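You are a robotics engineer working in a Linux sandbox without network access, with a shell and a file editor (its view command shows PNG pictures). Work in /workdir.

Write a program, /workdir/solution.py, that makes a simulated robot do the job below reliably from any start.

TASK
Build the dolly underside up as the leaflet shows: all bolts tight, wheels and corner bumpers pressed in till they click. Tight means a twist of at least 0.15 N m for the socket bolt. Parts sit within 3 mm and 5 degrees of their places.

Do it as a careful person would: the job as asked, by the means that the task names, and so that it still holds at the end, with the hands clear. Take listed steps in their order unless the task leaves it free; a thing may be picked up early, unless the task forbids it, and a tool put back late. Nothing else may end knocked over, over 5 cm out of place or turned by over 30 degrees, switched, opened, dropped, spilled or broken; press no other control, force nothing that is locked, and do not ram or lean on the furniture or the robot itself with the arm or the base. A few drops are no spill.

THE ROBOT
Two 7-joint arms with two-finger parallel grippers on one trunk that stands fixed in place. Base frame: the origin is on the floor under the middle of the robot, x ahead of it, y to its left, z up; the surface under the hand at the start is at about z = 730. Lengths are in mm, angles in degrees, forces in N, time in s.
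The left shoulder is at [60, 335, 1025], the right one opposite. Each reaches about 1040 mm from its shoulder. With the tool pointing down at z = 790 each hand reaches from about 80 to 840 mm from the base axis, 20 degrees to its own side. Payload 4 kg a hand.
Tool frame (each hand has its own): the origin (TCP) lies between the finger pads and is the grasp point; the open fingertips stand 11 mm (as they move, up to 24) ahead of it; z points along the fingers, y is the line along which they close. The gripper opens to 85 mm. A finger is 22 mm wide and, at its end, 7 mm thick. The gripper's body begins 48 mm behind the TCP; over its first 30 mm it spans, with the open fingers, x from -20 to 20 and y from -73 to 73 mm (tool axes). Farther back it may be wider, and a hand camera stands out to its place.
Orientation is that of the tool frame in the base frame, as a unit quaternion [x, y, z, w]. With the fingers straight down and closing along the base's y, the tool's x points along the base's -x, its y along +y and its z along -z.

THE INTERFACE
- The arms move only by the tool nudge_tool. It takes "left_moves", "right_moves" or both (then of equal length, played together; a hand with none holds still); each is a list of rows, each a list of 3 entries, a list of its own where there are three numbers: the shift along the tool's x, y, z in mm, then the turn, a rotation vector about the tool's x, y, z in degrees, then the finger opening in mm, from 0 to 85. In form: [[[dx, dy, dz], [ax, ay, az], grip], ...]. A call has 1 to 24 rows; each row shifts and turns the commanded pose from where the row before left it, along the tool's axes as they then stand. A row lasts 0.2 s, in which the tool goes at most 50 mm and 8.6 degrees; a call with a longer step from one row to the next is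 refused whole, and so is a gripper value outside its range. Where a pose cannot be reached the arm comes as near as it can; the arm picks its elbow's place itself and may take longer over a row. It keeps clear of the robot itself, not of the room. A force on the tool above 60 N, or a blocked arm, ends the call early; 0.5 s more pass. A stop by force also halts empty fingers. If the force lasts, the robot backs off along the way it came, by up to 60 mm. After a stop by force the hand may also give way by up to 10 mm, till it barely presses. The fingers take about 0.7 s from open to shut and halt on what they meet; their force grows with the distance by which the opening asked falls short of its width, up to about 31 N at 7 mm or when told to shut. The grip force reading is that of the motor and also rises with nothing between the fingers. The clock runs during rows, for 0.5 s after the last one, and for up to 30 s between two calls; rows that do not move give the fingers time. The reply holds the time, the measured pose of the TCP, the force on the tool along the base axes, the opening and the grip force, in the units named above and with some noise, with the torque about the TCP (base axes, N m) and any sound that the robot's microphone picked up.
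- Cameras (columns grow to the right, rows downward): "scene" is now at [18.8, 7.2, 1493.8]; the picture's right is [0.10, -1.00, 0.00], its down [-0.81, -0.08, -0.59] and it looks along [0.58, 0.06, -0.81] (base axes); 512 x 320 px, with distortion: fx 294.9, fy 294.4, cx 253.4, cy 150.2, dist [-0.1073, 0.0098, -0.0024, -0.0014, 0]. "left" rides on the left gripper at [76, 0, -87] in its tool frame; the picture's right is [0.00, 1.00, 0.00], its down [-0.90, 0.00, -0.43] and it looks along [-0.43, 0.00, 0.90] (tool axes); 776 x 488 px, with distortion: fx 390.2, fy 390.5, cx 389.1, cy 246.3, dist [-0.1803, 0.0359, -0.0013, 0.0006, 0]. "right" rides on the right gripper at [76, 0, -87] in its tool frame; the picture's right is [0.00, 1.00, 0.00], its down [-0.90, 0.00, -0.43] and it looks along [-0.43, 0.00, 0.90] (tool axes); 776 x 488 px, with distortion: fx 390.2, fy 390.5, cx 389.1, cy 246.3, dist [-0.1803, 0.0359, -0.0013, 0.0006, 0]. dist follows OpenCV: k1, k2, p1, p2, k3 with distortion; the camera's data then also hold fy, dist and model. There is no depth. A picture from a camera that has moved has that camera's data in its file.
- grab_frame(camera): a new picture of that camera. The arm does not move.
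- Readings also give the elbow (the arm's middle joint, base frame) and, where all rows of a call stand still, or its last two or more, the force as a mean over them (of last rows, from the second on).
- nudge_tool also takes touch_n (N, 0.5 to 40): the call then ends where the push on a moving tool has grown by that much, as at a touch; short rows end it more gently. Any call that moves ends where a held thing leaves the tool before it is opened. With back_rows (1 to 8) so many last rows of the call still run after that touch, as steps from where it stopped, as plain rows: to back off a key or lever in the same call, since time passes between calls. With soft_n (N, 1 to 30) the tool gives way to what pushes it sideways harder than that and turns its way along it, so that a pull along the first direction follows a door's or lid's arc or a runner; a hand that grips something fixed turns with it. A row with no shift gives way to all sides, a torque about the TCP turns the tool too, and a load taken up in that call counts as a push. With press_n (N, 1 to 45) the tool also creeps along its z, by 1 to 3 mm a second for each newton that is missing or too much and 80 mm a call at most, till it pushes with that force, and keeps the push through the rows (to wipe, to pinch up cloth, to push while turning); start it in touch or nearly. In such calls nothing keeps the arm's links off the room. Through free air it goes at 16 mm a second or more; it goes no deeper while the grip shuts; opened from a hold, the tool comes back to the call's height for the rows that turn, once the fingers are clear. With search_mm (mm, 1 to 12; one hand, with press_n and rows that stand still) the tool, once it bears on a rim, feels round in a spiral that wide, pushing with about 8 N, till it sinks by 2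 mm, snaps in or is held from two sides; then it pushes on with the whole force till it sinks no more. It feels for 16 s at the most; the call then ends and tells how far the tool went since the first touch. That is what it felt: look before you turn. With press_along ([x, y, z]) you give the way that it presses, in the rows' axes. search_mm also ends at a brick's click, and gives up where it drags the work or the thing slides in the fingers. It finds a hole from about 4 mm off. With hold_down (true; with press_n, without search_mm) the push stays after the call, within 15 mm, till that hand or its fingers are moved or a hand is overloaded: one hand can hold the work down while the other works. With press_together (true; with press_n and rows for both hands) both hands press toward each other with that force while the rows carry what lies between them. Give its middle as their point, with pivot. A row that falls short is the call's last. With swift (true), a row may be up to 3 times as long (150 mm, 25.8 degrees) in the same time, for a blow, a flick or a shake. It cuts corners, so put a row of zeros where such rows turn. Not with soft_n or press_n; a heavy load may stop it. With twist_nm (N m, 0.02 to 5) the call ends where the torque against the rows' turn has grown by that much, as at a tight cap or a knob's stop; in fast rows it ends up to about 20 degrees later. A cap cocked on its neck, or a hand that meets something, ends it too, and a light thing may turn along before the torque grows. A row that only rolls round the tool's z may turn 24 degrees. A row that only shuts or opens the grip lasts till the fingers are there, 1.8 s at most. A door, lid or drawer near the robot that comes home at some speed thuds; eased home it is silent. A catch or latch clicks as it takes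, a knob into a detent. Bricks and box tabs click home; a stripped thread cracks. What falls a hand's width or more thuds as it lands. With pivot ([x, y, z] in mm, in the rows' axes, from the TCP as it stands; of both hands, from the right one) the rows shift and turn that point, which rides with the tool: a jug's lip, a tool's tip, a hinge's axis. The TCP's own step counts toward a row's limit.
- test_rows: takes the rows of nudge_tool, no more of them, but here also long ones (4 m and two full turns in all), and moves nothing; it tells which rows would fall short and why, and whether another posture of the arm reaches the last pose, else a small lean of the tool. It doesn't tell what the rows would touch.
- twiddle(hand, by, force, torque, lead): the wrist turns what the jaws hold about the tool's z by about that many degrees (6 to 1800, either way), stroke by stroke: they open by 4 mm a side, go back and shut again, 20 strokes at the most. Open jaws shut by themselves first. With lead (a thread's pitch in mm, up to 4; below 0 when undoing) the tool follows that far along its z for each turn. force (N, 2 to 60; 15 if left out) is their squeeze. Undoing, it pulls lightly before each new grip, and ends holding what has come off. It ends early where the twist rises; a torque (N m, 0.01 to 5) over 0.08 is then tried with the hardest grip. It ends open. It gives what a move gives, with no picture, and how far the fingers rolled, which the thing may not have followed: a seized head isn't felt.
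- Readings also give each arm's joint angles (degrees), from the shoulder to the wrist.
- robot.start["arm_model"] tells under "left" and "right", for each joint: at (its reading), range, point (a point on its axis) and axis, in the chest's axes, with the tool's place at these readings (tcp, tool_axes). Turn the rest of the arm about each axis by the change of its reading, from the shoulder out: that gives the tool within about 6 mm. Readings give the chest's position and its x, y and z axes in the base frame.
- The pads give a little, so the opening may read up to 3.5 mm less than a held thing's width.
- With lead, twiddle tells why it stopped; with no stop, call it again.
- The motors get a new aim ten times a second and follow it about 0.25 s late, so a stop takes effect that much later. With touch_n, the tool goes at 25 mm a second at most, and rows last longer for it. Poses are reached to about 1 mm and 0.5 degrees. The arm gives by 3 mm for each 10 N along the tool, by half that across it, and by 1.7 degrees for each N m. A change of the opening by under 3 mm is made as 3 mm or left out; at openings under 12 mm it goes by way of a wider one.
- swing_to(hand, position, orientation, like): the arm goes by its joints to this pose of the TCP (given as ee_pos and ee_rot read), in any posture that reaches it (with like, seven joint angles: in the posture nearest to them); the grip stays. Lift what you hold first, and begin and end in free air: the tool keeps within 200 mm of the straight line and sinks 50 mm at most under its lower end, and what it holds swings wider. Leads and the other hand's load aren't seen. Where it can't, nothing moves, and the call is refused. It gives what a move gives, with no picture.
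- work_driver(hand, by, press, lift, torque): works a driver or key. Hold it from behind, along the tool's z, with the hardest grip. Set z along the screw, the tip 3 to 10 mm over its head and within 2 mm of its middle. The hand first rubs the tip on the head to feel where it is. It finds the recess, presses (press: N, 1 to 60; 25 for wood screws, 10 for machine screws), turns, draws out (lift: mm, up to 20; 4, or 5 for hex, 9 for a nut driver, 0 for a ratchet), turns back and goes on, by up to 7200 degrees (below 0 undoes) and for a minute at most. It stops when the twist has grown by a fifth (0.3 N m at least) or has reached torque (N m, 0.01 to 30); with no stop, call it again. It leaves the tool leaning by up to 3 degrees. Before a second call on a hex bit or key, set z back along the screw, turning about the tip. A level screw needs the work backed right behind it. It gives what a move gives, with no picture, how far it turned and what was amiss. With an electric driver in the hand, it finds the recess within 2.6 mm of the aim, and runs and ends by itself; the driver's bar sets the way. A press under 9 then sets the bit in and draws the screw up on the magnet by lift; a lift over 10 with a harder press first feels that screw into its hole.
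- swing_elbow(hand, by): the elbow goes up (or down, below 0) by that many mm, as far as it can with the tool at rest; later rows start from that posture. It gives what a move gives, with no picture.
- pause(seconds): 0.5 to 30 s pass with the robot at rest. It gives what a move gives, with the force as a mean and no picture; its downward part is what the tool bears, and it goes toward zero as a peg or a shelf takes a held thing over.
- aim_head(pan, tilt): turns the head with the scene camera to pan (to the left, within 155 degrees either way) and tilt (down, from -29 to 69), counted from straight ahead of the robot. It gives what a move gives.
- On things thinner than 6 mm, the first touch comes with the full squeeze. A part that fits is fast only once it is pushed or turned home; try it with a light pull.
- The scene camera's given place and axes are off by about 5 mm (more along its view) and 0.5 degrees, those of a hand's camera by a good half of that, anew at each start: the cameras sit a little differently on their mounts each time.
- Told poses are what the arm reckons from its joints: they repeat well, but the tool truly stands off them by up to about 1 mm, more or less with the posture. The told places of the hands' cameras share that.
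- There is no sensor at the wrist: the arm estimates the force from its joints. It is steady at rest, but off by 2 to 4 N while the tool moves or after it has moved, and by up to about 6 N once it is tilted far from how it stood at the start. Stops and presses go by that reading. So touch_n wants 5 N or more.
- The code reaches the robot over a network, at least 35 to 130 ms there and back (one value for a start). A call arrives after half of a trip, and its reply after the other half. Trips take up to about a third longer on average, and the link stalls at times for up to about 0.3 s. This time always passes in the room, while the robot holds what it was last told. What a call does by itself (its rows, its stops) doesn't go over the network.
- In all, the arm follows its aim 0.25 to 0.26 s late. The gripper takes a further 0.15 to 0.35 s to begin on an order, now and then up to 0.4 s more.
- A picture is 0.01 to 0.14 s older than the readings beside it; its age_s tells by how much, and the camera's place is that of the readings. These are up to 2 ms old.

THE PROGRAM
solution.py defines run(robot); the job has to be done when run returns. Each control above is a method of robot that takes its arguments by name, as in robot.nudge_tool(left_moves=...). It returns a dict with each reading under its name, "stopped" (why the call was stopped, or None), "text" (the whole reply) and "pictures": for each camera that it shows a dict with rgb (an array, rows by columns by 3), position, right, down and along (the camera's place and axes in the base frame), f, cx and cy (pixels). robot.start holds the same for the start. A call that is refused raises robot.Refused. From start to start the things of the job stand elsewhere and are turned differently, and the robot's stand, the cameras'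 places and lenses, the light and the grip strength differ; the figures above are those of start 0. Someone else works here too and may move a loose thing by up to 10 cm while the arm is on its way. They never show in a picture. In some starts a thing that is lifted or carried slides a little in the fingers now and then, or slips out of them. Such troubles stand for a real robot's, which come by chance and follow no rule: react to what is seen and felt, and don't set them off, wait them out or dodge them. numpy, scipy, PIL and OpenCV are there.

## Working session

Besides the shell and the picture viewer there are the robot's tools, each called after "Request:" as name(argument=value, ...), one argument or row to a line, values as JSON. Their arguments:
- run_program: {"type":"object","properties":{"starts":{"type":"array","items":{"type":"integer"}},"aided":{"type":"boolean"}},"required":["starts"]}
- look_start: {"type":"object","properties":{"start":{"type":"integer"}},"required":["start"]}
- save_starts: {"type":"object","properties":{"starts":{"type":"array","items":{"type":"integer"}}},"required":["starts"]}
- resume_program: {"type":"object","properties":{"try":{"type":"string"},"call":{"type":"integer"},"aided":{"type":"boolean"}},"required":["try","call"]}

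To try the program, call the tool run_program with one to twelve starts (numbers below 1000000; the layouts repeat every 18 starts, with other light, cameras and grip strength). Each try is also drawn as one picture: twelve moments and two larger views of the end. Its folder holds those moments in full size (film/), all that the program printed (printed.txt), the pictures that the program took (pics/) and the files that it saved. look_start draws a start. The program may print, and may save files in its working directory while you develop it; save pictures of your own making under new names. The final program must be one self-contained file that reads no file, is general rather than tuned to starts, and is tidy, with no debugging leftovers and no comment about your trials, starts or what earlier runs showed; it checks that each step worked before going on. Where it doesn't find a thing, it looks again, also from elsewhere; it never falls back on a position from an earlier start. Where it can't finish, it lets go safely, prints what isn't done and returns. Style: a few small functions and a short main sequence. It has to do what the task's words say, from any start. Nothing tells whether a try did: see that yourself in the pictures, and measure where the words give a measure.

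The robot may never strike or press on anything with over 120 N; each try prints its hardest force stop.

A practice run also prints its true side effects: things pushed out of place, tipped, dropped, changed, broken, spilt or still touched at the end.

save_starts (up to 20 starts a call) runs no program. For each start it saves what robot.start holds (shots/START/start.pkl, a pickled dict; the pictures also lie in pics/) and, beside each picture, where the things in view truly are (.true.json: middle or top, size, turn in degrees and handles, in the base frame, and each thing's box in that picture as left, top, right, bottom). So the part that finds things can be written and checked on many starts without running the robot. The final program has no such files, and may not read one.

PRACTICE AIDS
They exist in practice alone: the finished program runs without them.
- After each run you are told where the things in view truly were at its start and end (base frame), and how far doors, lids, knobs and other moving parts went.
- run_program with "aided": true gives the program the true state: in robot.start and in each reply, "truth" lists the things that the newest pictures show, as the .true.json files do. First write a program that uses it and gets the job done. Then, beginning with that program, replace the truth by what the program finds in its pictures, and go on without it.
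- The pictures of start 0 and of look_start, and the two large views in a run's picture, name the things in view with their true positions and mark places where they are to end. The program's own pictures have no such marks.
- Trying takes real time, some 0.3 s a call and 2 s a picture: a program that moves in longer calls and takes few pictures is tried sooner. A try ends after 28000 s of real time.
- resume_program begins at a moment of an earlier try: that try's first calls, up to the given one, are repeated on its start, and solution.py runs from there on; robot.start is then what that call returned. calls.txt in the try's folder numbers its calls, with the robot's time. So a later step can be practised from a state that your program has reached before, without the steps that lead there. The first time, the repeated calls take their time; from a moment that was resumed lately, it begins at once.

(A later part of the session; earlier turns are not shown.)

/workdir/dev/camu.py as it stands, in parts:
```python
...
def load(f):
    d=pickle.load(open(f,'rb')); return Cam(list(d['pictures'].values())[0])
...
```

Request:
run_program(
  starts=[0,1,2,3,4,5],
)

```text
start 0: the program ran to its end; ended at 62 s after 45 calls; force stops 0; side effects: none; picture: runs/011_start0/film.png
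truly, at the start (base frame, mm): castor fork middle [415.0, 92.0, 764.0], turned 24.0 degrees; castor fork middle [373.0, 207.0, 764.0], turned -92.0 degrees; castor fork middle [680.0, 336.0, 764.0], turned -165.0 degrees; castor fork middle [773.0, 322.0, 752.0], turned 87.0 degrees; socket bolt middle [510.0, -406.0, 741.0], turned -141.0 degrees; castor wheel middle [692.0, 465.0, 759.0], turned 12.0 degrees; corner bumper middle [385.0, -217.0, 750.0], turned 158.0 degrees; socket bolt middle [503.0, -329.0, 747.0], turned 99.0 degrees; castor wheel middle [518.0, 484.0, 759.0], turned 113.0 degrees; corner bumper middle [382.0, -31.0, 750.0], turned -9.0 degrees; socket bolt middle [399.0, -311.0, 747.0], turned 3.0 degrees; castor wheel middle [449.0, 289.0, 759.0], turned 3.0 degrees; corner bumper middle [608.0, -296.0, 750.0], turned 159.0 degrees; socket bolt middle [443.0, -220.0, 747.0], turned 39.0 degrees; castor wheel middle [374.0, 294.0, 759.0], turned -54.0 degrees; corner bumper middle [394.0, -130.0, 750.0], turned 83.0 degrees
truly, at the end (base frame, mm): castor fork middle [415.0, 92.0, 764.0], turned 24.0 degrees; castor fork middle [373.0, 207.0, 764.0], turned -92.0 degrees; castor fork middle [680.0, 336.0, 764.0], turned -165.0 degrees; castor fork middle [773.0, 322.0, 752.0], turned 87.0 degrees; socket bolt middle [510.0, -406.0, 741.0], turned -141.0 degrees; castor wheel middle [692.0, 465.0, 759.0], turned 12.0 degrees; corner bumper middle [385.0, -217.0, 750.0], turned 158.0 degrees; socket bolt middle [503.0, -329.0, 747.0], turned 99.0 degrees; castor wheel middle [518.0, 484.0, 759.0], turned 113.0 degrees; corner bumper middle [382.0, -31.0, 750.0], turned -9.0 degrees; socket bolt middle [399.0, -311.0, 747.0], turned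 3.0 degrees; castor wheel middle [449.0, 289.0, 759.0], turned 3.0 degrees; corner bumper middle [608.0, -296.0, 750.0], turned 159.0 degrees; socket bolt middle [443.0, -220.0, 747.0], turned 39.0 degrees; castor wheel middle [374.0, 294.0, 759.0], turned -54.0 degrees; corner bumper middle [394.0, -130.0, 750.0], turned 83.0 degrees
0.7829190751323549 [584.  48. 760.] [0. 0. 0.]
0 left [-65.6  29.9 -84.7  99.1  30.3  79.5 155.6] [-2. -3. -2.  2. -2. -1.  0.] 37.5 [-0.2 -0.2 -0.7 -0.3 -0.   0. ]
1 left [-50.5  37.  -74.8  86.9  40.9  72.7 153.5] [-1. -2. -1.  2. -2. -1. -0.] 42.5 [-0.6 -0.2 -0.4 -0.2 -0.3 -0. ]
2 left [ -6.5  36.2 -67.3  87.8  33.8  78.6 116.7] [-1. -1. -2.  1. -0.  1. -1.] 40.0 [-0.2  0.4  0.2 -0.2  0.  -0.2]
3 left [  6.3  41.5 -51.1  96.   59.4  55.2  98.4] [ 0. -1. -0.  1. -1.  0. -0.] 32.5 [ 0.1  0.3  0.8 -0.1 -0.3  0.1]
4 left [  8.3  50.1 -43.   63.2  25.1  70.4  45.2] [ 1. -1.  1.  0. -1.  0.  0.] 32.5 [ 1.2 -0.2  0.4 -0.1 -0.1  0. ]
5 left [ 18.2  44.2 -23.   61.7  16.4  77.  -24. ] [ 0. -0. -1. -0.  0.  1. -1.] 17.5 [ 0.8  0.5  0.   0.3 -0.  -0. ]
0 right [-50.2  26.7 -81.1  99.5  27.1  77.4 143.9] [-2. -3. -1.  1. -3. -0.  0.] 32.5 [ 0.5  0.1 -1.9  0.2 -0.2  0.1]
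1 right [-36.6  34.4 -70.5  87.2  40.   72.1 142.7] [-1. -1. -2.  1. -0.  1. -1.] 40.0 [ 0.  -0.1 -0.8 -0.2 -0.2 -0. ]
2 right [ 10.5  41.2 -61.5  76.1  35.8  82.5 110. ] [-0. -1.  0.  0. -1.  0.  0.] 40.0 [-0.1 -0.4  0.5  0.5 -0.2 -0.2]
3 right [ 20.2  47.3 -47.6  82.5  58.1  61.8  97.2] [-0. -1. -1.  0.  0.  1. -0.] 35.0 [ 0.1 -0.1 -0.7  0.5 -0.5 -0. ]
4 right [ 21.1  56.5 -41.   47.6  26.9  76.9  40.7] [ 0. -0. -0. -1. -0.  1. -0.] 35.0 [ 0.5 -0.4  0.2  0.1 -0.2 -0.1]
5 right [ 28.   52.5 -23.9  44.8  18.6  85.3 -30. ] [ 1.  0.  0. -1. -0.  1. -0.] 20.0 [-0.3 -0.2 -0.1  0.5  0.1 -0.2]

start 1: the program ran to its end; ended at 57 s after 43 calls; force stops 0; side effects: none; picture: runs/011_start1/film.png
truly, at the start (base frame, mm): castor fork middle [500.0, 390.0, 764.0], turned -35.0 degrees; castor fork middle [483.0, 499.0, 764.0], turned -95.0 degrees; castor fork middle [857.0, 374.0, 752.0], turned -92.0 degrees; castor fork middle [716.0, 320.0, 764.0], turned -130.0 degrees; socket bolt middle [546.0, -202.0, 747.0], turned -22.0 degrees; castor wheel middle [469.0, 291.0, 759.0], turned -72.0 degrees; corner bumper middle [486.0, -67.0, 750.0], turned 117.0 degrees; socket bolt middle [493.0, 114.0, 747.0], turned 118.0 degrees; castor wheel middle [638.0, 523.0, 759.0], turned 49.0 degrees; corner bumper middle [647.0, -261.0, 750.0], turned 24.0 degrees; socket bolt middle [476.0, -225.0, 747.0], turned 69.0 degrees; castor wheel middle [530.0, 217.0, 759.0], turned 77.0 degrees; corner bumper middle [682.0, -328.0, 750.0], turned 178.0 degrees; socket bolt middle [511.0, 143.0, 747.0], turned -39.0 degrees; castor wheel middle [840.0, 524.0, 749.0], turned -156.0 degrees; corner bumper middle [486.0, -1.0, 750.0], turned 62.0 degrees
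truly, at the end (base frame, mm): castor fork middle [500.0, 390.0, 764.0], turned -35.0 degrees; castor fork middle [483.0, 499.0, 764.0], turned -95.0 degrees; castor fork middle [857.0, 374.0, 752.0], turned -92.0 degrees; castor fork middle [716.0, 320.0, 764.0], turned -130.0 degrees; socket bolt middle [546.0, -202.0, 747.0], turned -22.0 degrees; castor wheel middle [469.0, 291.0, 759.0], turned -72.0 degrees; corner bumper middle [486.0, -67.0, 750.0], turned 117.0 degrees; socket bolt middle [493.0, 114.0, 747.0], turned 118.0 degrees; castor wheel middle [638.0, 523.0, 759.0], turned 49.0 degrees; corner bumper middle [647.0, -261.0, 750.0], turned 24.0 degrees; socket bolt middle [476.0, -225.0, 747.0], turned 69.0 degrees; castor wheel middle [530.0, 217.0, 759.0], turned 77.0 degrees; corner bumper middle [682.0, -328.0, 750.0], turned 178.0 degrees; socket bolt middle [511.0, 143.0, 747.0], turned -39.0 degrees; castor wheel middle [840.0, 524.0, 749.0], turned -156.0 degrees; corner bumper middle [486.0, -1.0, 750.0], turned 62.0 degrees
0.7869636253296859 [672. 116. 760.] [0. 0. 0.]
0 left [-54.8  39.  -72.5  81.   36.9  86.2 164.1] [-1. -2. -2.  2. -1.  0. -1.] 45.0 [-0.4  0.1 -0.4  0.1 -0.3 -0. ]
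1 left [-42.7  46.1 -67.   65.9  44.7  79.8 165.3] [-0. -2.  1.  1. -2. -0. -0.] 47.5 [-0.9 -0.2  2.   0.  -0.2 -0.1]
2 left [-13.   41.3 -64.7  78.4  37.1  82.5 129.5] [-0. -1. -1.  1. -1.  0. -1.] 42.5 [ 0.1  0.1 -0.3 -0.1 -0.3  0.3]
3 left [ -4.2  47.2 -53.1  87.   59.7  56.8 113.8] [ 0. -1. -0.  1. -1.  0. -0.] 37.5 [ 1.1  1.4 -0.2  0.2  0.4  0. ]
4 left [  4.3  58.3 -44.4  45.   28.3  81.2  57.2] [ 0. -1.  1.  0. -1.  0.  0.] 37.5 [-0.1  1.7  0.2  0.   0.1 -0.3]
5 left [ 11.   52.7 -25.2  44.9  19.8  85.3 -13.4] [ 1. -0.  1. -0. -1.  0.  0.] 20.0 [-0.7 -0.2  0.  -0.1 -0.2 -0.2]
0 right [-24.6  36.  -67.7  82.   33.1  83.9 137.4] [-1. -1. -1.  1. -1.  0. -1.] 40.0 [ 0.1 -0.7 -2.7  0.1  0.1 -0. ]
1 right [-16.3  43.4 -60.9  66.7  44.2  79.5 142.1] [-0. -1. -0.  1. -1.  0. -0.] 42.5 [ 0.4 -1.2 -0.1  0.1 -0.3 -0.1]
2 right [ 24.6  53.6 -54.2  45.2  41.2  94.7 120.1] [ 0. -1.  0. -0. -1.  1.  0.] 45.0 [ 0.5 -0.3 -0.1  0.2 -0.5  0.1]
3 right [ 28.5  60.1 -46.1  51.7  58.   72.3 112.1] [ 0. -1. -0. -0. -0.  1.  0.] 40.0 [ 0.   1.   1.1  0.1 -0.3  0. ]
4 right [ 37.1  73.9 -43.9   3.1  42.2  94.   79.5] [ 1.  0.  1. -2. -1.  2.  1.] 42.5 [-17.6 -13.1  -9.   -4.4 -11.1  28. ]
5 right [ 37.5  73.7 -42.3   2.2  41.9  95.7  61.4] [ 1. -0. -0. -2.  0.  1.  1.] 42.5 [ -8.3  18.8 -25.1  -0.6  -9.9  85.4]

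start 2: the program ran to its end; ended at 56 s after 44 calls; force stops 0; side effects: none; picture: runs/011_start2/film.png
truly, at the start (base frame, mm): castor fork middle [523.0, 422.0, 764.0], turned -118.0 degrees; castor fork middle [825.0, 530.0, 764.0], turned 111.0 degrees; castor fork middle [698.0, 366.0, 764.0], turned -96.0 degrees; castor fork middle [790.0, 335.0, 764.0], turned 31.0 degrees; socket bolt middle [545.0, 27.0, 747.0], turned 3.0 degrees; castor wheel middle [482.0, 198.0, 759.0], turned -37.0 degrees; corner bumper middle [508.0, -237.0, 750.0], turned -20.0 degrees; socket bolt middle [634.0, -140.0, 747.0], turned 100.0 degrees; castor wheel middle [722.0, 561.0, 749.0], turned 98.0 degrees; corner bumper middle [485.0, -70.0, 750.0], turned 148.0 degrees; socket bolt middle [532.0, -144.0, 747.0], turned 164.0 degrees; castor wheel middle [588.0, 328.0, 759.0], turned 72.0 degrees; corner bumper middle [607.0, -196.0, 750.0], turned -144.0 degrees; socket bolt middle [541.0, 157.0, 747.0], turned 75.0 degrees; castor wheel middle [548.0, 519.0, 759.0], turned -14.0 degrees; corner bumper middle [494.0, -295.0, 750.0], turned 10.0 degrees
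truly, at the end (base frame, mm): castor fork middle [523.0, 422.0, 764.0], turned -118.0 degrees; castor fork middle [825.0, 530.0, 764.0], turned 111.0 degrees; castor fork middle [698.0, 366.0, 764.0], turned -96.0 degrees; castor fork middle [790.0, 335.0, 764.0], turned 31.0 degrees; socket bolt middle [545.0, 27.0, 747.0], turned 3.0 degrees; castor wheel middle [482.0, 198.0, 759.0], turned -37.0 degrees; corner bumper middle [508.0, -237.0, 750.0], turned -20.0 degrees; socket bolt middle [634.0, -140.0, 747.0], turned 100.0 degrees; castor wheel middle [722.0, 561.0, 749.0], turned 98.0 degrees; corner bumper middle [485.0, -70.0, 750.0], turned 148.0 degrees; socket bolt middle [532.0, -144.0, 747.0], turned 164.0 degrees; castor wheel middle [588.0, 328.0, 759.0], turned 72.0 degrees; corner bumper middle [607.0, -196.0, 750.0], turned -144.0 degrees; socket bolt middle [541.0, 157.0, 747.0], turned 75.0 degrees; castor wheel middle [548.0, 519.0, 759.0], turned -14.0 degrees; corner bumper middle [494.0, -295.0, 750.0], turned 10.0 degrees
0.8075799566554271 [688. 108. 760.] [0. 0. 0.]
0 left [-51.5  39.9 -71.1  78.3  37.4  87.2 163.4] [-1. -2. -1.  2. -1. -0. -1.] 45.0 [-0.5  1.2  0.2  0.   0.   0. ]
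1 left [-39.4  47.2 -65.6  62.5  45.3  80.8 165.2] [-0. -2.  1.  2. -2. -0. -0.] 47.5 [-1.3  0.7 -0.2  0.3 -0.2  0. ]
2 left [-10.6  43.3 -63.9  74.2  38.2  84.4 130.6] [-0. -2.  1.  1. -2. -0.  0.] 42.5 [-1.2  1.   0.4 -0.5 -0.2 -0.2]
3 left [ -2.9  49.  -53.2  83.2  59.7  58.4 115. ] [-1. -1. -2.  1.  0.  1. -1.] 40.0 [ 0.3 -0.1  0.9 -0.   0.2  0.2]
4 left [  6.8  60.8 -43.2  38.1  28.1  84.   58.7] [ 1. -1.  1. -0. -1.  1. -0.] 37.5 [ 0.2  0.2  0.9 -0.1 -0.2  0. ]
5 left [ 12.4  57.  -27.5  36.   22.8  90.3 -13. ] [ 0. -0. -1. -1.  1.  1. -1.] 25.0 [ 0.6 -0.1  0.3  0.1  0.1 -0.1]
0 right [-24.2  37.2 -66.4  79.3  33.7  84.9 139.5] [-0. -2. -0.  1. -1.  0. -0.] 40.0 [ 0.4 -0.9 -0.9 -0.   0.1 -0.1]
1 right [-15.4  44.8 -59.6  63.2  44.5  80.6 144.3] [-0. -2.  0.  1. -1. -0. -0.] 42.5 [-0.2 -1.5 -0.2 -0.4 -0.  -0.3]
2 right [ 24.2  55.1 -55.   42.   42.7  96.5 122.3] [-0. -1. -1. -0.  0.  1. -0.] 47.5 [-0.2 -0.  -0.2 -0.2 -0.2  0. ]
3 right [ 27.5  60.6 -45.4  50.   57.   71.8 114.7] [ 0. -1. -1. -0.  0.  1.  0.] 40.0 [-0.4  0.1 -0.1  0.3 -0.   0.2]
4 right [ 37.   74.8 -45.2   1.1  45.   94.1  87.1] [ 0. -0.  0. -0. -0.  1.  0.] 45.0 [-20.1 -15.8 -12.7  -5.9 -12.9  33.9]
5 right [ 36.8  74.1 -44.    1.8  44.6  94.9  70.5] [ 1. -0. -1. -1.  1.  1.  0.] 45.0 [-11.3  17.3 -27.9  -2.6 -10.6  93.2]

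start 3: the program ran to its end; ended at 57 s after 44 calls; force stops 0; side effects: none; picture: runs/011_start3/film.png
truly, at the start (base frame, mm): castor fork middle [364.0, -29.0, 764.0], turned 143.0 degrees; castor fork middle [393.0, 255.0, 764.0], turned -32.0 degrees; castor fork middle [632.0, 223.0, 764.0], turned 14.0 degrees; castor fork middle [642.0, 300.0, 764.0], turned 165.0 degrees; socket bolt middle [358.0, -108.0, 747.0], turned 43.0 degrees; castor wheel middle [340.0, 460.0, 749.0], turned -16.0 degrees; corner bumper middle [381.0, -455.0, 748.0], turned 119.0 degrees; socket bolt middle [374.0, -386.0, 747.0], turned 98.0 degrees; castor wheel middle [442.0, 462.0, 754.0], turned 107.0 degrees; corner bumper middle [366.0, -322.0, 750.0], turned 101.0 degrees; socket bolt middle [348.0, 61.0, 747.0], turned 175.0 degrees; castor wheel middle [548.0, 460.0, 749.0], turned 93.0 degrees; corner bumper middle [589.0, -434.0, 750.0], turned -51.0 degrees; socket bolt middle [345.0, -274.0, 747.0], turned 175.0 degrees; castor wheel middle [690.0, 416.0, 749.0], turned -2.0 degrees; corner bumper middle [518.0, -403.0, 750.0], turned -132.0 degrees
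truly, at the end (base frame, mm): castor fork middle [364.0, -29.0, 764.0], turned 143.0 degrees; castor fork middle [393.0, 255.0, 764.0], turned -32.0 degrees; castor fork middle [632.0, 223.0, 764.0], turned 14.0 degrees; castor fork middle [642.0, 300.0, 764.0], turned 165.0 degrees; socket bolt middle [358.0, -108.0, 747.0], turned 43.0 degrees; castor wheel middle [340.0, 460.0, 749.0], turned -16.0 degrees; socket bolt middle [374.0, -386.0, 747.0], turned 98.0 degrees; castor wheel middle [442.0, 462.0, 754.0], turned 107.0 degrees; corner bumper middle [366.0, -322.0, 750.0], turned 101.0 degrees; socket bolt middle [348.0, 61.0, 747.0], turned 175.0 degrees; castor wheel middle [548.0, 460.0, 749.0], turned 93.0 degrees; corner bumper middle [589.0, -434.0, 750.0], turned -51.0 degrees; socket bolt middle [345.0, -274.0, 747.0], turned 175.0 degrees; castor wheel middle [690.0, 416.0, 749.0], turned -2.0 degrees; corner bumper middle [518.0, -403.0, 750.0], turned -132.0 degrees; hex key middle [630.0, -235.0, 805.0], turned -90.0 degrees
0.726893646961122 [544.  -4. 760.] [0. 0. 0.]
0 left [-68.6  23.5 -90.5 105.6  24.4  75.9 151.8] [-5. -1. -6.  2. -1.  0. -2.] 32.5 [ 0.6  0.3 -0.5  0.   0.   0. ]
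1 left [-50.3  30.7 -76.2  94.7  36.7  68.6 147.9] [-3. -2. -3.  2. -1.  0. -1.] 37.5 [ 0.   0.5 -0.2 -0.  -0.2  0.1]
2 left [  3.   34.7 -64.1  88.   31.6  77.5 110.2] [-0. -2.  0.  1. -2. -0.  0.] 35.0 [-0.7  0.7 -0.8 -0.1  0.1 -0.5]
3 left [ 16.5  40.7 -47.6  95.2  57.5  56.6  92.2] [ 0. -1. -0.  1. -1.  0. -1.] 30.0 [-0.4 -0.3  0.5 -0.  -0.4  0.1]
4 left [ 15.   48.3 -40.2  65.5  23.   68.1  39.9] [ 0. -1.  0.  1. -1. -0. -0.] 30.0 [-0.2  0.  -0.4  0.   0.1 -0.1]
5 left [ 25.7  42.7 -19.8  63.8  13.8  75.7 -29. ] [ 0. -0. -1.  1.  1.  0. -1.] 15.0 [-0.6 -0.3 -0.9  0.2 -0.  -0.2]
0 right [  35.6    1.8   40.1  108.3   -1.2   70.4 -175.1] [-1.  1. -2. -1. -1. -0. -1.] -2.5 [ 0.3 -1.4 -0.1  0.2  0.1 -0. ]
1 right [  28.9   14.4   40.    97.3  -13.    60.3 -165.2] [ 0.  1. -0. -1. -0. -0. -1.] -12.5 [-0.2 -0.6 -0.5  0.1 -0.2  0.1]
2 right [  88.4   45.9   92.7   92.2  -46.1   90.2 -175.1] [-10. -16. -34.  -2.  20. -15. 339.] -30.0 [ 1.4 -1.6  1.   0.2 -0.2 -0.2]
3 right [  88.9   62.3   90.7   98.7  -65.6   67.1 -170.3] [ -29.  -29.  -69.   -2. -112. -105.  126.] -12.5 [-0.6  1.  -0.8 -0.2  0.3 -0.2]
4 right [  82.6   81.5  114.4   95.8  -84.6   96.7 -175.4] [ -28.  -49.  -97.   -2.  -94. -137.  122.] -10.0 [-44.8 -33.8 -26.8 -19.3 -22.3  77. ]
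5 right [  82.6   81.5  114.4   95.8  -84.6   96.7 -175.4] [ -28.  -49.  -97.   -2.  -94. -137.  122.] -10.0 [-34.6   6.2 -46.8 -23.   -7.  152.3]

start 4: the program ran to its end; ended at 59 s after 43 calls; force stops 0; side effects: none; picture: runs/011_start4/film.png
truly, at the start (base frame, mm): castor fork middle [343.0, 407.0, 764.0], turned 88.0 degrees; castor fork middle [466.0, 370.0, 764.0], turned -61.0 degrees; castor fork middle [548.0, 416.0, 764.0], turned -96.0 degrees; castor fork middle [662.0, 467.0, 764.0], turned 9.0 degrees; socket bolt middle [352.0, -163.0, 747.0], turned -12.0 degrees; castor wheel middle [329.0, 295.0, 759.0], turned 82.0 degrees; corner bumper middle [501.0, -235.0, 750.0], turned -43.0 degrees; socket bolt middle [583.0, -215.0, 747.0], turned 107.0 degrees; castor wheel middle [522.0, 610.0, 749.0], turned 88.0 degrees; corner bumper middle [512.0, -137.0, 750.0], turned -173.0 degrees; socket bolt middle [399.0, 8.0, 747.0], turned 86.0 degrees; castor wheel middle [324.0, 539.0, 759.0], turned -25.0 degrees; corner bumper middle [366.0, -230.0, 750.0], turned 103.0 degrees; socket bolt middle [404.0, 202.0, 747.0], turned 107.0 degrees; castor wheel middle [648.0, 546.0, 759.0], turned -136.0 degrees; corner bumper middle [438.0, -305.0, 748.0], turned -160.0 degrees
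truly, at the end (base frame, mm): castor fork middle [343.0, 407.0, 764.0], turned 88.0 degrees; castor fork middle [466.0, 370.0, 764.0], turned -61.0 degrees; castor fork middle [548.0, 416.0, 764.0], turned -96.0 degrees; castor fork middle [662.0, 467.0, 764.0], turned 9.0 degrees; socket bolt middle [352.0, -163.0, 747.0], turned -12.0 degrees; castor wheel middle [329.0, 295.0, 759.0], turned 82.0 degrees; corner bumper middle [501.0, -235.0, 750.0], turned -43.0 degrees; socket bolt middle [583.0, -215.0, 747.0], turned 107.0 degrees; castor wheel middle [522.0, 610.0, 749.0], turned 88.0 degrees; corner bumper middle [512.0, -137.0, 750.0], turned -173.0 degrees; socket bolt middle [399.0, 8.0, 747.0], turned 86.0 degrees; castor wheel middle [324.0, 539.0, 759.0], turned -25.0 degrees; corner bumper middle [366.0, -230.0, 750.0], turned 103.0 degrees; socket bolt middle [404.0, 202.0, 747.0], turned 107.0 degrees; castor wheel middle [648.0, 546.0, 759.0], turned -136.0 degrees; corner bumper middle [438.0, -305.0, 748.0], turned -160.0 degrees
0.7890234627310685 [532. 152. 760.] [0. 0. 0.]
0 left [-88.   28.  -86.9 101.3  28.6  78.6 175.4] [-3. -1. -4.  2. -1.  0. -1.] 37.5 [ 0.5 -0.2  0.5 -0.1  0.2  0.1]
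1 left [-70.3  40.8 -85.5  90.8  44.2  75.3 162.6] [-2. -1. -3.  2. -1.  0. -1.] 52.5 [ 0.2  0.2 -0.7  0.1 -0.   0.1]
2 left [-32.7  27.8 -79.7 104.4  28.8  72.6 125.1] [-1. -3. -1.  1. -3. -0.  1.] 32.5 [ 0.8 -0.3 -1.  -0.2  0.  -0.1]
3 left [-10.6  32.2 -56.3 114.8  60.1  45.3  98.6] [ 1. -2.  0.  1. -2. -0.  0.] 27.5 [ 1.   0.6  0.7 -0.3 -0.5 -0.3]
4 left [ -7.6  39.8 -46.5  85.4  22.2  60.8  49.8] [ 0. -1. -1.  1. -0.  0. -1.] 30.0 [-0.7  0.8  0.1  0.  -0.6 -0. ]
5 left [  6.7  31.6 -22.7  84.6  12.7  66.  -16.5] [ 1. -0.  1. -0. -0.  0. -0.] 12.5 [-0.2  0.9  0.  -0.3 -0.3 -0.2]
0 right [-35.5  19.4 -78.2 102.9  19.8  73.8 132.3] [-2. -3. -1.  1. -3. -0.  1.] 22.5 [ 0.1 -0.4 -0.8  0.2 -0.2  0. ]
1 right [-23.9  27.9 -66.9  92.5  35.3  69.1 130.8] [-0. -2.  0.  1. -2. -1.  0.] 30.0 [-0.4 -0.5 -0.1  0.4 -0.4 -0.2]
2 right [ 28.9  44.5 -55.   66.1  35.3  85.4 102.1] [-0. -1. -1.  0. -0.  1. -0.] 40.0 [ 0.3 -0.9 -1.7  0.3 -0.2 -0.3]
3 right [ 36.2  51.5 -43.6  70.8  56.1  68.2  92.9] [-0. -0. -1. -0.  1.  1. -0.] 35.0 [-0.4 -0.6 -0.6  0.1 -0.   0.2]
4 right [ 34.9  60.9 -39.   36.   28.   81.5  33.9] [ 0. -0.  0. -1. -0.  1. -0.] 35.0 [-0.4 -0.2  0.6 -0.2  0.2 -0.1]
5 right [ 40.2  59.1 -25.7  30.7  21.7  92.7 -38.1] [ 1.  0.  1. -1. -1.  1.  0.] 22.5 [ 0.1  0.1  0.9  0.1  0.1 -0.1]

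start 5: the program ran to its end; ended at 64 s after 45 calls; force stops 0; side effects: none; picture: runs/011_start5/film.png
truly, at the start (base frame, mm): castor fork middle [441.0, 219.0, 764.0], turned 72.0 degrees; castor fork middle [368.0, 52.0, 764.0], turned 6.0 degrees; castor fork middle [736.0, 266.0, 752.0], turned -18.0 degrees; castor fork middle [631.0, 266.0, 764.0], turned -86.0 degrees; socket bolt middle [550.0, -427.0, 747.0], turned 65.0 degrees; castor wheel middle [524.0, 267.0, 759.0], turned -114.0 degrees; corner bumper middle [388.0, -259.0, 750.0], turned -13.0 degrees; socket bolt middle [464.0, -356.0, 747.0], turned 50.0 degrees; castor wheel middle [357.0, 200.0, 759.0], turned -78.0 degrees; corner bumper middle [347.0, -103.0, 750.0], turned -175.0 degrees; socket bolt middle [619.0, -361.0, 747.0], turned -5.0 degrees; castor wheel middle [465.0, 386.0, 759.0], turned 116.0 degrees; corner bumper middle [591.0, -432.0, 750.0], turned -4.0 degrees; socket bolt middle [355.0, -388.0, 747.0], turned -8.0 degrees; castor wheel middle [659.0, 444.0, 759.0], turned 40.0 degrees; corner bumper middle [504.0, -419.0, 750.0], turned -107.0 degrees
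truly, at the end (base frame, mm): castor fork middle [441.0, 219.0, 764.0], turned 72.0 degrees; castor fork middle [368.0, 52.0, 764.0], turned 6.0 degrees; castor fork middle [736.0, 266.0, 752.0], turned -18.0 degrees; castor fork middle [631.0, 266.0, 764.0], turned -86.0 degrees; socket bolt middle [550.0, -427.0, 747.0], turned 65.0 degrees; castor wheel middle [524.0, 267.0, 759.0], turned -114.0 degrees; corner bumper middle [388.0, -259.0, 750.0], turned -13.0 degrees; socket bolt middle [464.0, -356.0, 747.0], turned 50.0 degrees; castor wheel middle [357.0, 200.0, 759.0], turned -78.0 degrees; corner bumper middle [347.0, -103.0, 750.0], turned -175.0 degrees; socket bolt middle [619.0, -361.0, 747.0], turned -5.0 degrees; castor wheel middle [465.0, 386.0, 759.0], turned 116.0 degrees; corner bumper middle [591.0, -432.0, 750.0], turned -4.0 degrees; socket bolt middle [355.0, -388.0, 747.0], turned -8.0 degrees; castor wheel middle [659.0, 444.0, 759.0], turned 40.0 degrees; corner bumper middle [504.0, -419.0, 750.0], turned -107.0 degrees
0.7327512647974209 [540.   0. 760.] [0. 0. 0.]
0 left [-70.8  23.4 -91.9 106.4  24.2  75.8 152.4] [-3. -1. -5.  2. -1.  0. -2.] 32.5 [ 0.   0.2 -0.2 -0.3  0.1  0.1]
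1 left [-51.4  30.4 -76.8  95.3  36.5  68.6 148.4] [-2. -1. -3.  2. -1.  0. -1.] 37.5 [ 0.3  0.9 -0.2  0.2 -0.5 -0.1]
2 left [  2.   33.9 -64.6  89.3  31.3  76.7 110. ] [-0. -2. -0.  1. -1. -0. -0.] 35.0 [ 0.   0.4 -0.9 -0.3 -0.3 -0. ]
3 left [ 15.7  40.2 -47.9  96.1  57.2  56.2  92.3] [ 0. -1. -0.  1. -1.  0. -0.] 30.0 [ 0.7  1.1  0.3 -0.   0.1  0.2]
4 left [ 14.6  47.4 -40.3  67.1  23.1  67.4  39.7] [ 0. -1.  0.  0. -0.  0. -0.] 30.0 [ 0.3  0.2  0.9  0.  -0.3 -0.2]
5 left [ 25.   41.7 -20.   65.7  13.7  74.3 -28.9] [ 0. -0. -1. -0.  1.  1. -1.] 15.0 [ 0.7  0.8 -0.1 -0.4 -0.3  0.2]
0 right [-68.5  30.8 -98.2 106.3  31.1  80.2 143. ] [-2. -2. -3.  1. -2.  0. -1.] 42.5 [ 0.2  0.2 -0.8  0.   0.1 -0.1]
1 right [-52.4  35.7 -84.3  95.3  43.3  73.  142.2] [-1. -2. -1.  1. -2. -0. -0.] 45.0 [ 0.2 -0.3 -0.6 -0.2 -0.3 -0.1]
2 right [  0.3  36.4 -69.6  89.1  34.5  78.6 106.8] [-1. -1. -1.  1. -1.  0.  0.] 40.0 [-0.8 -0.1  0.3  0.3 -0.2  0. ]
3 right [ 12.9  42.5 -53.9  96.4  61.4  59.3  89.7] [-0. -1. -1.  0. -1.  0.  0.] 35.0 [-0.9  0.3  1.1  0.5 -0.3  0.2]
4 right [ 12.6  49.3 -46.   66.7  28.1  69.   36.5] [ 0. -1.  0. -0. -1.  1.  0.] 35.0 [ 0.1  0.2  0.9 -0.1 -0.2  0.2]
5 right [ 22.5  42.6 -25.8  65.6  17.8  75.1 -31.6] [ 1. -0.  1. -1. -1.  1.  0.] 17.5 [ 0.1  0.   0.4  0.2 -0.6 -0.1]
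```

```bash
ls /workdir/runs
```

```text
002_start1
003_start0
004_start0
005_start0
006_start0
007_start0
008_start0
009_start0
010_start0
011_start0
011_start1
011_start2
011_start3
011_start4
011_start5
```

```bash
cd /workdir; python3 -c "
import pickle,numpy as np
for i in range(18):
    s=pickle.load(open(f'shots/{i}/start.pkl','rb'))
    print(i,s['left_ee_pos'],s['left_joint angles'],s['right_ee_pos'],s['right_joint angles'],s['chest position'],s['head pan, tilt'])
print(s['arm_model'])
"; cat runs/011_start3/calls.txt | cut -c1-200 | sed -n 1,12p
```

```text
0 [520.2, 158.0, 999.0] [-3.4, 32.6, -40.7, 79.0, 21.3, 76.1, 142.2] [499.6, -214.4, 986.8] [-17.3, 31.4, -51.0, 87.9, 25.1, 72.7, 142.9] [-0.2, 0.0, 1025.0] [5.4, 54.0]
1 [497.9, 218.0, 989.5] [-10.4, 26.9, -37.4, 88.3, 16.9, 70.6, 150.4] [508.7, -191.1, 1020.6] [-13.2, 31.6, -51.1, 80.5, 24.5, 79.3, 142.0] [-0.1, 0.1, 1024.7] [7.2, 50.8]
2 [504.0, 201.9, 992.6] [-10.7, 29.3, -42.0, 85.8, 20.1, 72.6, 146.3] [434.4, -151.6, 1089.3] [-4.8, 18.6, -42.6, 81.2, 12.5, 84.9, 142.6] [0.0, 0.1, 1024.8] [7.6, 50.7]
3 [375.0, 27.3, 1034.2] [40.2, 18.6, -4.9, 86.2, 1.6, 75.2, 134.8] [470.7, -492.2, 1048.4] [10.6, 22.2, 47.8, 84.8, -16.5, 80.3, -142.1] [-0.2, 0.0, 1024.8] [0.1, 56.9]
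4 [478.3, 256.8, 1080.0] [-13.1, 18.6, -32.7, 80.9, 10.0, 83.4, 160.7] [437.3, -142.6, 1069.4] [0.2, 18.9, -36.7, 83.3, 11.3, 81.4, 142.8] [0.1, 0.2, 1024.8] [10.8, 55.7]
5 [520.8, 155.3, 1024.3] [4.5, 28.9, -27.1, 75.6, 13.0, 78.6, 148.7] [457.4, -294.0, 1060.0] [-44.2, 34.9, -84.6, 88.0, 34.7, 88.5, 139.7] [-0.1, 0.0, 1024.8] [-1.1, 56.6]
6 [449.3, 98.5, 1038.2] [11.3, 23.1, -29.0, 82.0, 11.2, 77.7, 139.2] [509.5, -340.4, 990.1] [37.5, 30.5, 61.5, 91.2, -27.6, 74.8, -151.9] [0.2, -0.1, 1024.9] [-2.1, 52.8]
7 [507.0, 195.7, 985.5] [-10.4, 30.7, -43.4, 85.7, 21.6, 72.1, 144.4] [479.8, -255.9, 1066.7] [-34.2, 34.8, -78.3, 82.3, 34.0, 89.6, 138.1] [-0.0, 0.0, 1024.8] [-4.5, 66.1]
8 [431.6, 159.7, 1083.8] [0.2, 16.2, -33.0, 83.2, 8.9, 83.2, 146.7] [434.7, -150.6, 1082.7] [-4.0, 18.7, -41.6, 82.2, 12.3, 83.7, 142.6] [-0.1, 0.1, 1024.8] [6.7, 52.7]
9 [497.3, 220.0, 1062.1] [-7.4, 22.7, -32.7, 78.9, 12.2, 81.8, 155.0] [487.0, -241.6, 1002.5] [-25.2, 30.2, -57.7, 89.5, 26.2, 74.8, 144.0] [0.1, 0.1, 1024.9] [14.6, 51.3]
10 [511.7, 183.0, 989.1] [-4.8, 29.8, -36.4, 83.6, 18.1, 72.4, 146.5] [451.7, -302.8, 1065.4] [-46.5, 34.4, -86.2, 88.3, 34.4, 89.2, 140.6] [0.2, 0.0, 1024.6] [0.5, 51.9]
11 [480.3, 253.7, 1020.6] [-10.1, 20.2, -28.4, 89.2, 9.9, 73.1, 160.3] [516.7, -168.2, 1027.4] [-3.8, 30.0, -39.2, 76.8, 18.8, 79.6, 145.1] [-0.1, -0.0, 1024.9] [7.0, 59.7]
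12 [510.3, 185.3, 1001.9] [-6.6, 29.7, -39.4, 82.4, 19.0, 74.8, 145.9] [487.9, -240.3, 1069.3] [-28.1, 31.2, -68.2, 79.8, 28.8, 87.7, 141.9] [0.0, -0.1, 1024.8] [12.6, 57.9]
13 [429.6, 165.4, 1058.1] [-1.8, 16.4, -34.3, 88.0, 9.4, 78.4, 146.7] [425.9, -171.9, 1063.7] [-10.7, 17.6, -45.8, 88.0, 12.6, 79.7, 144.0] [-0.1, 0.0, 1024.8] [12.1, 54.2]
14 [441.9, 127.3, 1055.7] [4.6, 20.5, -33.6, 83.2, 11.4, 79.7, 141.4] [449.4, -305.8, 1032.3] [-47.4, 39.1, -89.2, 93.6, 39.1, 86.6, 135.7] [-0.0, -0.0, 1024.7] [8.8, 57.1]
15 [461.3, 288.0, 1020.0] [133.9, -48.3, 80.8, 96.0, 47.6, 92.8, 125.3] [446.2, -110.1, 1070.0] [11.6, 20.7, -26.5, 78.9, 9.1, 82.6, 142.2] [0.0, 0.1, 1024.7] [13.0, 56.7]
16 [516.4, 170.5, 987.7] [-9.4, 34.8, -49.5, 81.7, 26.8, 75.6, 138.5] [505.8, -198.6, 1017.2] [-16.2, 32.3, -54.7, 82.0, 26.4, 79.1, 140.9] [0.1, -0.1, 1024.8] [16.0, 58.2]
17 [446.4, 110.0, 1044.3] [8.1, 22.3, -31.9, 82.6, 11.8, 78.5, 139.6] [472.7, -268.6, 1082.8] [-36.0, 30.6, -74.7, 81.3, 29.4, 89.7, 143.6] [0.0, 0.0, 1025.0] [8.2, 56.8]
{'left': {'at': [8.06, 22.3, -31.87, 82.57, 11.81, 78.48, 139.62], 'range': [[-175.0, 175.0], [-126.0, 126.0], [-175.0, 175.0], [2.0, 145.0], [-175.0, 175.0], [-117.0, 117.0], [-175.0, 175.0]], 'point': [[60.0, 330.0, -128.4], [60.8, 335.3, 0.0], [140.7, 330.4, 194.6], [215.9, 314.3, 390.6], [367.7, 177.1, 350.1], [446.6, 109.7, 329.0], [446.5, 109.7, 161.5]], 'axis': [[0.0, 0.0, -1.0], [0.1403, 0.9901, 0.0], [0.3758, -0.0532, 0.9252], [0.6028, 0.7723, -0.2004], [0.7465, -0.6346, -0.2], [0.6477, 0.7619, 0.0002], [-0.0002, 0.0004, -1.0]], 'slides': [False, False, False, False, False, False, False], 'tcp': [446.5, 109.7, 19.5], 'tool_axes': [[-1.0, -0.0002, 0.0002], [-0.0002, 1.0, 0.0004], [-0.0002, 0.0004, -1.0]]}, 'right': {'at': [-35.99, 30.6, -74.73, 81.33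, 29.4, 89.73, 143.56], 'range': [[-175.0, 175.0], [-126.0, 126.0], [-175.0, 175.0], [2.0, 145.0], [-175.0, 175.0], [-117.0, 117.0], [-175.0, 175.0]], 'point': [[60.0, -330.0, -128.4], [56.8, -334.4, 0.0], [139.8, -402.4, 181.1], [223.1, -460.9, 365.3], [387.4, -332.4, 367.8], [472.4, -269.3, 367.5], [472.5, -268.9, 200.1]], 'axis': [[0.0, 0.0, 1.0], [0.5876, 0.8092, 0.0], [-0.4119, 0.2991, -0.8607], [-0.5171, 0.7011, 0.4911], [-0.8038, -0.5949, 0.0029], [-0.5949, 0.8038, 0.0001], [-0.0014, -0.0012, 1.0]], 'slides': [False, False, False, False, False, False, False], 'tcp': [472.7, -268.8, 58.0], 'tool_axes': [[-1.0, -0.0012, -0.0014], [-0.0012, 1.0, 0.0012], [0.0014, 0.0012, -1.0]]}}
1 4.2 s nudge_tool
2 5.3 s pause
3 6.3 s nudge_tool
4 7.5 s pause
5 7.6 s grab_frame
6 9.2 s nudge_tool
7 10.4 s pause
8 10.5 s grab_frame
9 12.1 s nudge_tool
10 13.3 s pause
11 13.4 s grab_frame
12 15.8 s nudge_tool
```

View /workdir/runs/011_start3/film.png

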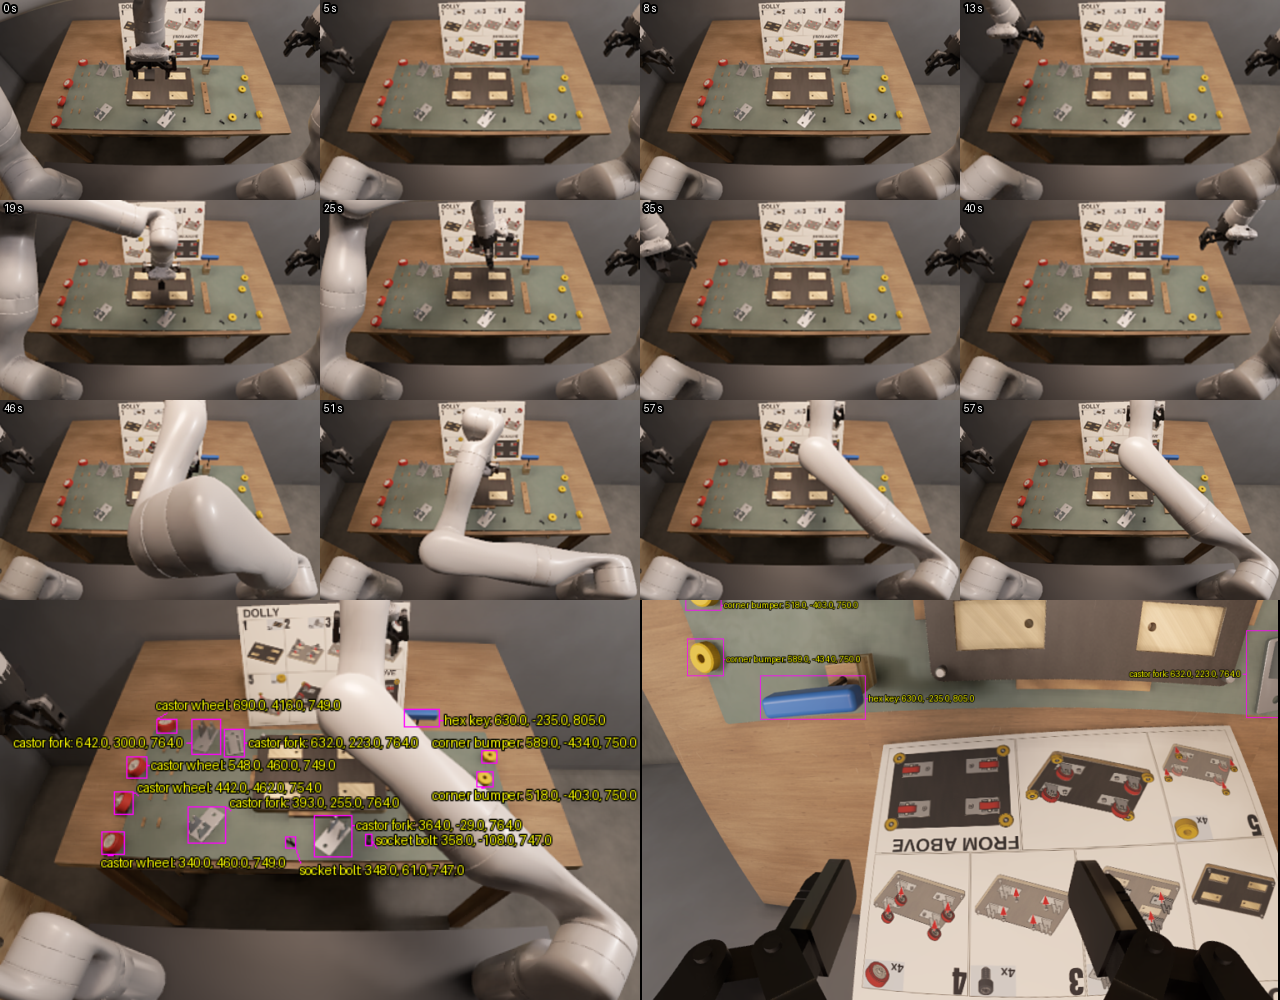

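```bash
cd /workdir; cat dev/v0.py dev/t1.py dev/cal1.py; cat > dev/sv.py <<'E'
import pickle,sys,numpy as np,cv2
rows=[]
for s in sys.argv[2:]:
    d=pickle.load(open(f'runs/{s}/survey.pkl','rb'))
    v={(t,sd):p for t,sd,p,*_ in d['views']}
    rows.append(np.hstack([cv2.resize(v[k]['rgb'][::-1,::-1],None,fx=.62,fy=.62,interpolation=cv2.INTER_AREA) for k in ((0,'left'),(2,'left'),(0,'right'))]))
cv2.imwrite(sys.argv[1],np.vstack(rows)[...,::-1])
E
python3 dev/sv.py view/a.png 011_start1 011_start2 011_start3 011_start4
```

```text
exec(open('/workdir/src/a_geom.py').read())
import pickle
OPP=np.array([[1/3,1/3,1/3],[-1,2,-1],[0.8,0,-0.8]],np.float32)*np.array([[1],[0.8],[1]],np.float32)
class View:
    def __init__(s,p,tool=None):
        s.rgb=p['rgb']; s.told=frame(p['position'],p['along'],p['down']); s.pose=s.told.copy(); s.tool=tool
        s.K=np.array([[p['f'],0,p['cx']],[0,p['fy'],p['cy']],[0,0,1.]]); s.D=np.array(p['dist'],float)
        im=s.rgb.astype(np.float32)@OPP.T
        s.feat=np.dstack([cv2.GaussianBlur(im[...,0],(0,0),.6),cv2.GaussianBlur(im[...,1:],(0,0),1.0)])
    def pixels(s,P,pose=None):
        pose=s.pose if pose is None else pose
        Q=(P-pose[:3,3])@pose[:3,:3]; z=np.maximum(Q[...,2],1); x=Q[...,0]/z; y=Q[...,1]/z; r=np.minimum(x*x+y*y,3)
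        k1,k2,p1,p2,k3=s.D; g=1+r*(k1+r*(k2+r*k3))
        return np.stack([s.K[0,0]*(x*g+2*p1*x*y+p2*(r+2*x*x))+s.K[0,2], s.K[1,1]*(y*g+p1*(r+2*y*y)+2*p2*x*y)+s.K[1,2]],-1)
def sample(im,uv):
    uv=uv.astype(np.float32); return cv2.remap(im,uv[...,0],uv[...,1],cv2.INTER_CUBIC,borderMode=cv2.BORDER_REPLICATE)
def tip(w): return 24.3-57*(1-np.sqrt(1-((w/2-0)/66)**2))
def fingers(w):
    P=[]
    for s in (1,-1):
        t=tip(w); y=w/2
        P+=[box((-11,11),(s*y,s*(y+7)),(t-38,t)),box((-8,8),(s*y,s*(y+13)),(t-38,t-4)),np.vstack([box((-15,15),(s*y,s*(y+31)),(t-37,)),box((-20,20),(s*5,s*(60+w/7)),(-70,))])]
    return Shape(*P,box((-20,20),(-45,45),(-100,-45)))
def measure(v,T,P,tg,W,hand=None):
    Pw=carry(T,P); uv=v.pixels(Pw); t=v.pixels(carry(T,P+tg*.2))-uv; n=unit(t)@[[0,1],[-1,0]]
    ok=(uv>W+2).all(1)&(uv<np.array(v.rgb.shape[1::-1])-W-3).all(1)
    if hand is not None: I=inverse(v.tool); ok&=~hand.hides(carry(I,Pw),carry(I,v.pose[:3,3]),2.0)
    s=np.arange(-W-1,W+1.01,.5)
    pr=sample(v.feat,uv[:,None]+s[None,:,None]*n[:,None])
    g=length(pr[:,2:]-pr[:,:-2]); s=s[1:-1]
    pk=(g[:,1:-1]>=g[:,2:])&(g[:,1:-1]>g[:,:-2])
    sc=np.where(pk,g[:,1:-1]*np.exp(-.5*(s[1:-1]/W)**2*2),0); k=sc.argmax(1)+1; i=np.arange(len(k))
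    a,b,c=g[i,k-1],g[i,k],g[i,k+1]
    off=s[k]+.25*(a-c)/np.minimum(a-2*b+c,-1e-6)
    st=b/(pr[...,0].mean(1)+15); ok&=sc.max(1)>0
    return uv+off[:,None]*n,n,ok,st
def loadv(f):
    d=pickle.load(open(f,'rb')); p,R,w=d['pose']; T=shift(p); T[:3,:3]=R
    v=View(list(d['pictures'].values())[0],T); v.w=w; v.hand=fingers(w); return v
def draw(v,items,scale=3,pad=25,size=None):
    uvs=[v.pixels(P) for P in items]; a=np.vstack(uvs)
    lo=np.clip(a.min(0)-pad,0,None).astype(int); hi=np.minimum(a.max(0)+pad,v.rgb.shape[1::-1]).astype(int)
    if size: 
        scale=size/max(hi-lo)
    im=cv2.resize(v.rgb[lo[1]:hi[1],lo[0]:hi[0],::-1],None,fx=scale,fy=scale,interpolation=cv2.INTER_CUBIC)
    im=(255*(im/255.)**.7).astype(np.uint8)
    for uv,c in zip(uvs,[(0,255,0),(255,0,255),(255,255,0),(0,0,255)]*9):
        for u in ((uv-lo+.5)*scale-.5): cv2.circle(im,tuple(np.round(u).astype(int)),1 if size is None or size>500 else 0,c,-1)
    if size: im=np.pad(im[:size,:size],((0,max(0,size-im.shape[0])),(0,max(0,size-im.shape[1])),(0,0)))
    return im
exec(open('/workdir/dev/v0.py').read()); exec(open('/workdir/src/b_parts.py').read())
np.set_printoptions(precision=2,suppress=True,linewidth=150)
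MO={'left':shift(-.24,1.02,-3.2)@turn([-.16,.09,-.36]),'right':shift(2.5,2.16,2.5)@turn([-.2,.27,-.24])}
def lv(f,h):
    v=loadv(f); v.pose=v.told@MO[h]; return v
def fit(shape,T,V,Ws=(8,6,4,3,2,2),sl=(30,30)):
    T0=T
    for W in Ws:
        M=[]
        for v in V:
            eye=carry(inverse(T),v.pose[:3,3]); P,tg=shape.outline(eye,length(eye)/390*3)
            uv,n,ok,st=measure(v,T,P,tg,W,v.hand); ok&=st>.03
            M.append((v,P[ok],uv[ok],n[ok]))
        def res(x):
            N=nudged(T,x); return np.concatenate([((v.pixels(carry(N,P))-uv)*n).sum(1) for v,P,uv,n in M]+[step_between(T0,N)/np.repeat(sl,3)])
        r=least_squares(res,np.zeros(6),loss='cauchy',f_scale=W/4,max_nfev=8); T=nudged(T,r.x)
    print(T[:3,3],T[:3,2],T[:3,0],np.median(abs(r.fun)))
    return T
def dr(shape,T,v,size=600):
    eye=carry(inverse(T),v.pose[:3,3]); P,tg=shape.outline(eye,length(eye)/390*1.5); return draw(v,[carry(T,P)],size=size,pad=8)
r4='runs/004_start0/'; r5='runs/005_start0/'; r6='runs/006_start0/'
ims=[]
V=[lv(r4+f'fork{i}.pkl','left') for i in range(3)]
T=fit(FORK,shift(415,92,742)@turn(24*Z),V); ims+=[dr(FORK,T,v) for v in V[1:]]
V=[lv(r4+'wheel0.pkl','left'),lv(r4+'fork0.pkl','left'),lv(r4+'fork1.pkl','left')]
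T=fit(WHEEL,shift(449,289,759),V); ims+=[dr(WHEEL,T,v) for v in V[::2]]
V=[lv(r4+'bolt0.pkl','right')]
T=fit(BOLT,frame([443,-224,748],[0,-1,.2]),V,sl=(2,10)); ims+=[dr(BOLT,T,v) for v in V]
T=fit(BUMPER,shift(394,-130,750),V); ims+=[dr(BUMPER,T,v) for v in V]
cv2.imwrite('view/a.png',np.vstack([np.hstack(ims[:3]),np.hstack(ims[3:])]))
exec(open('/workdir/dev/v0.py').read())
import sys
np.set_printoptions(precision=2,suppress=True,linewidth=150)
def deckpts(d,eye):
    px,py,hx,hy,hole,hr,dep,pinx,piny,pinz,pinr,dx,dy=d
    P=[];Tg=[];K=[]
    for sx,sy in itertools.product((1,-1),repeat=2):
        c=np.array([sx*px,sy*py,0])
        for s in (1,-1):
            for a in np.linspace(-.85,.85,14): P.append(c+[s*hx,a*hy,0]); Tg.append(Y); K.append(0 if s*(eye[0]-sx*58-s*22.5)>2 else -1)
            for a in np.linspace(-.8,.8,8): P.append(c+[a*hx,s*hy,0]); Tg.append(X); K.append(1 if s*(eye[1]-sy*85-s*41.5)>2 else -1)
        for q in ring(1,0,corners=14): P.append(np.array([sx*px,sy*hole,-dep])+hr*q); Tg.append(np.cross(Z,q)); K.append(2)
        for q in ring(1,0,corners=14): P.append(np.array([sx*pinx,sy*piny,pinz])+pinr*q); Tg.append(np.cross(Z,q)); K.append(3)
    for s in (1,-1):
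        for a in np.r_[np.linspace(-.88,-.55,8),np.linspace(.55,.88,8)]:
            P.append(np.array([s*dx,a*dy,0])); Tg.append(Y); K.append(4 if s*(eye[0]-s*110)<0 else -1)
            P.append(np.array([a*dx,s*dy,0])); Tg.append(X); K.append(4 if s*(eye[1]-s*155)<0 else -1)
    return np.array(P),np.array(Tg),np.array(K)
for hand in ('left','right'):
  V=[loadv(f'runs/006_start0/cal_{hand}{i}.pkl') for i in range(11)]
  print('mount',[np.round((inverse(v.tool)@v.told)[:3,3],1) for v in V[:5]])
  x=np.r_[585,50,760,0,0,0,np.zeros(6),58,86,22.7,41.7,59,4,4,98,143,15,4.3,110,155]
  for W in (10,10,8,5,3,2,1.5,1.5):
    M=[]
    for v in V:
        T=shift(x[:3])@turn(x[3:6]); v.pose=v.told@shift(x[6:9])@turn(x[9:12]); eye=carry(inverse(T),v.pose[:3,3])
        P,Tg,K=deckpts(x[12:],eye); uv,n,ok,st=measure(v,T,P,Tg,W,v.hand); ok&=(K>=0)&(st>.04)
        if W>3: ok&=K!=3
        M.append((eye,uv,n,ok,K))
    def res(x,split=False):
        T=shift(x[:3])@turn(x[3:6]); out=[]; P=carry(T,deckpts(x[12:],Z)[0])
        for v,(eye,uv,n,ok,K) in zip(V,M):
            out.append(((v.pixels(P,v.told@shift(x[6:9])@turn(x[9:12]))-uv)*n).sum(1)[ok])
        return out if split else np.concatenate(out+[(x[12:]-x0[12:])*(1 if W<3 else 1000)*.1])
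    x0=x.copy(); x=least_squares(res,x,loss='soft_l1',f_scale=.3).x
  print(hand,'deck',x[:6],'mount',x[6:12],'\n dims',x[12:])
  r=res(x,True); print([round(float(np.median(abs(a))),2) for a in r]); K=np.concatenate([m[4][m[3]] for m in M]); r=np.concatenate(r)
  print([ (k,round(float(np.median(abs(r[K==k]))),2)) for k in range(5)])
  # per-view camera shift
  for v,(eye,uv,n,ok,K) in zip(V,M):
      T=shift(x[:3])@turn(x[3:6]); P=carry(T,deckpts(x[12:],Z)[0]); C=v.told@shift(x[6:9])@turn(x[9:12])
      s=least_squares(lambda s:((v.pixels(P,shift(s)@C)-uv)*n).sum(1)[ok],np.zeros(3),loss='soft_l1',f_scale=.3); print(s.x,end=' ')
  print()
  if hand=='left':
    ims=[]
    for i,c in ((9,(-58,86)),(10,(-58,-86)),(8,(58,86)),(2,(-58,86))):
        v=V[i]; v.pose=v.told@shift(x[6:9])@turn(x[9:12]); T=shift(x[:3])@turn(x[3:6])
        P,_,K=deckpts(x[12:],Z); P=P[length(P[:,:2]-c)<75]
        ims.append(draw(v,[carry(T,P)],size=800,pad=12))
    cv2.imwrite('view/a.png',np.vstack([np.hstack(ims[:2]),np.hstack(ims[2:])])[:1400])
```

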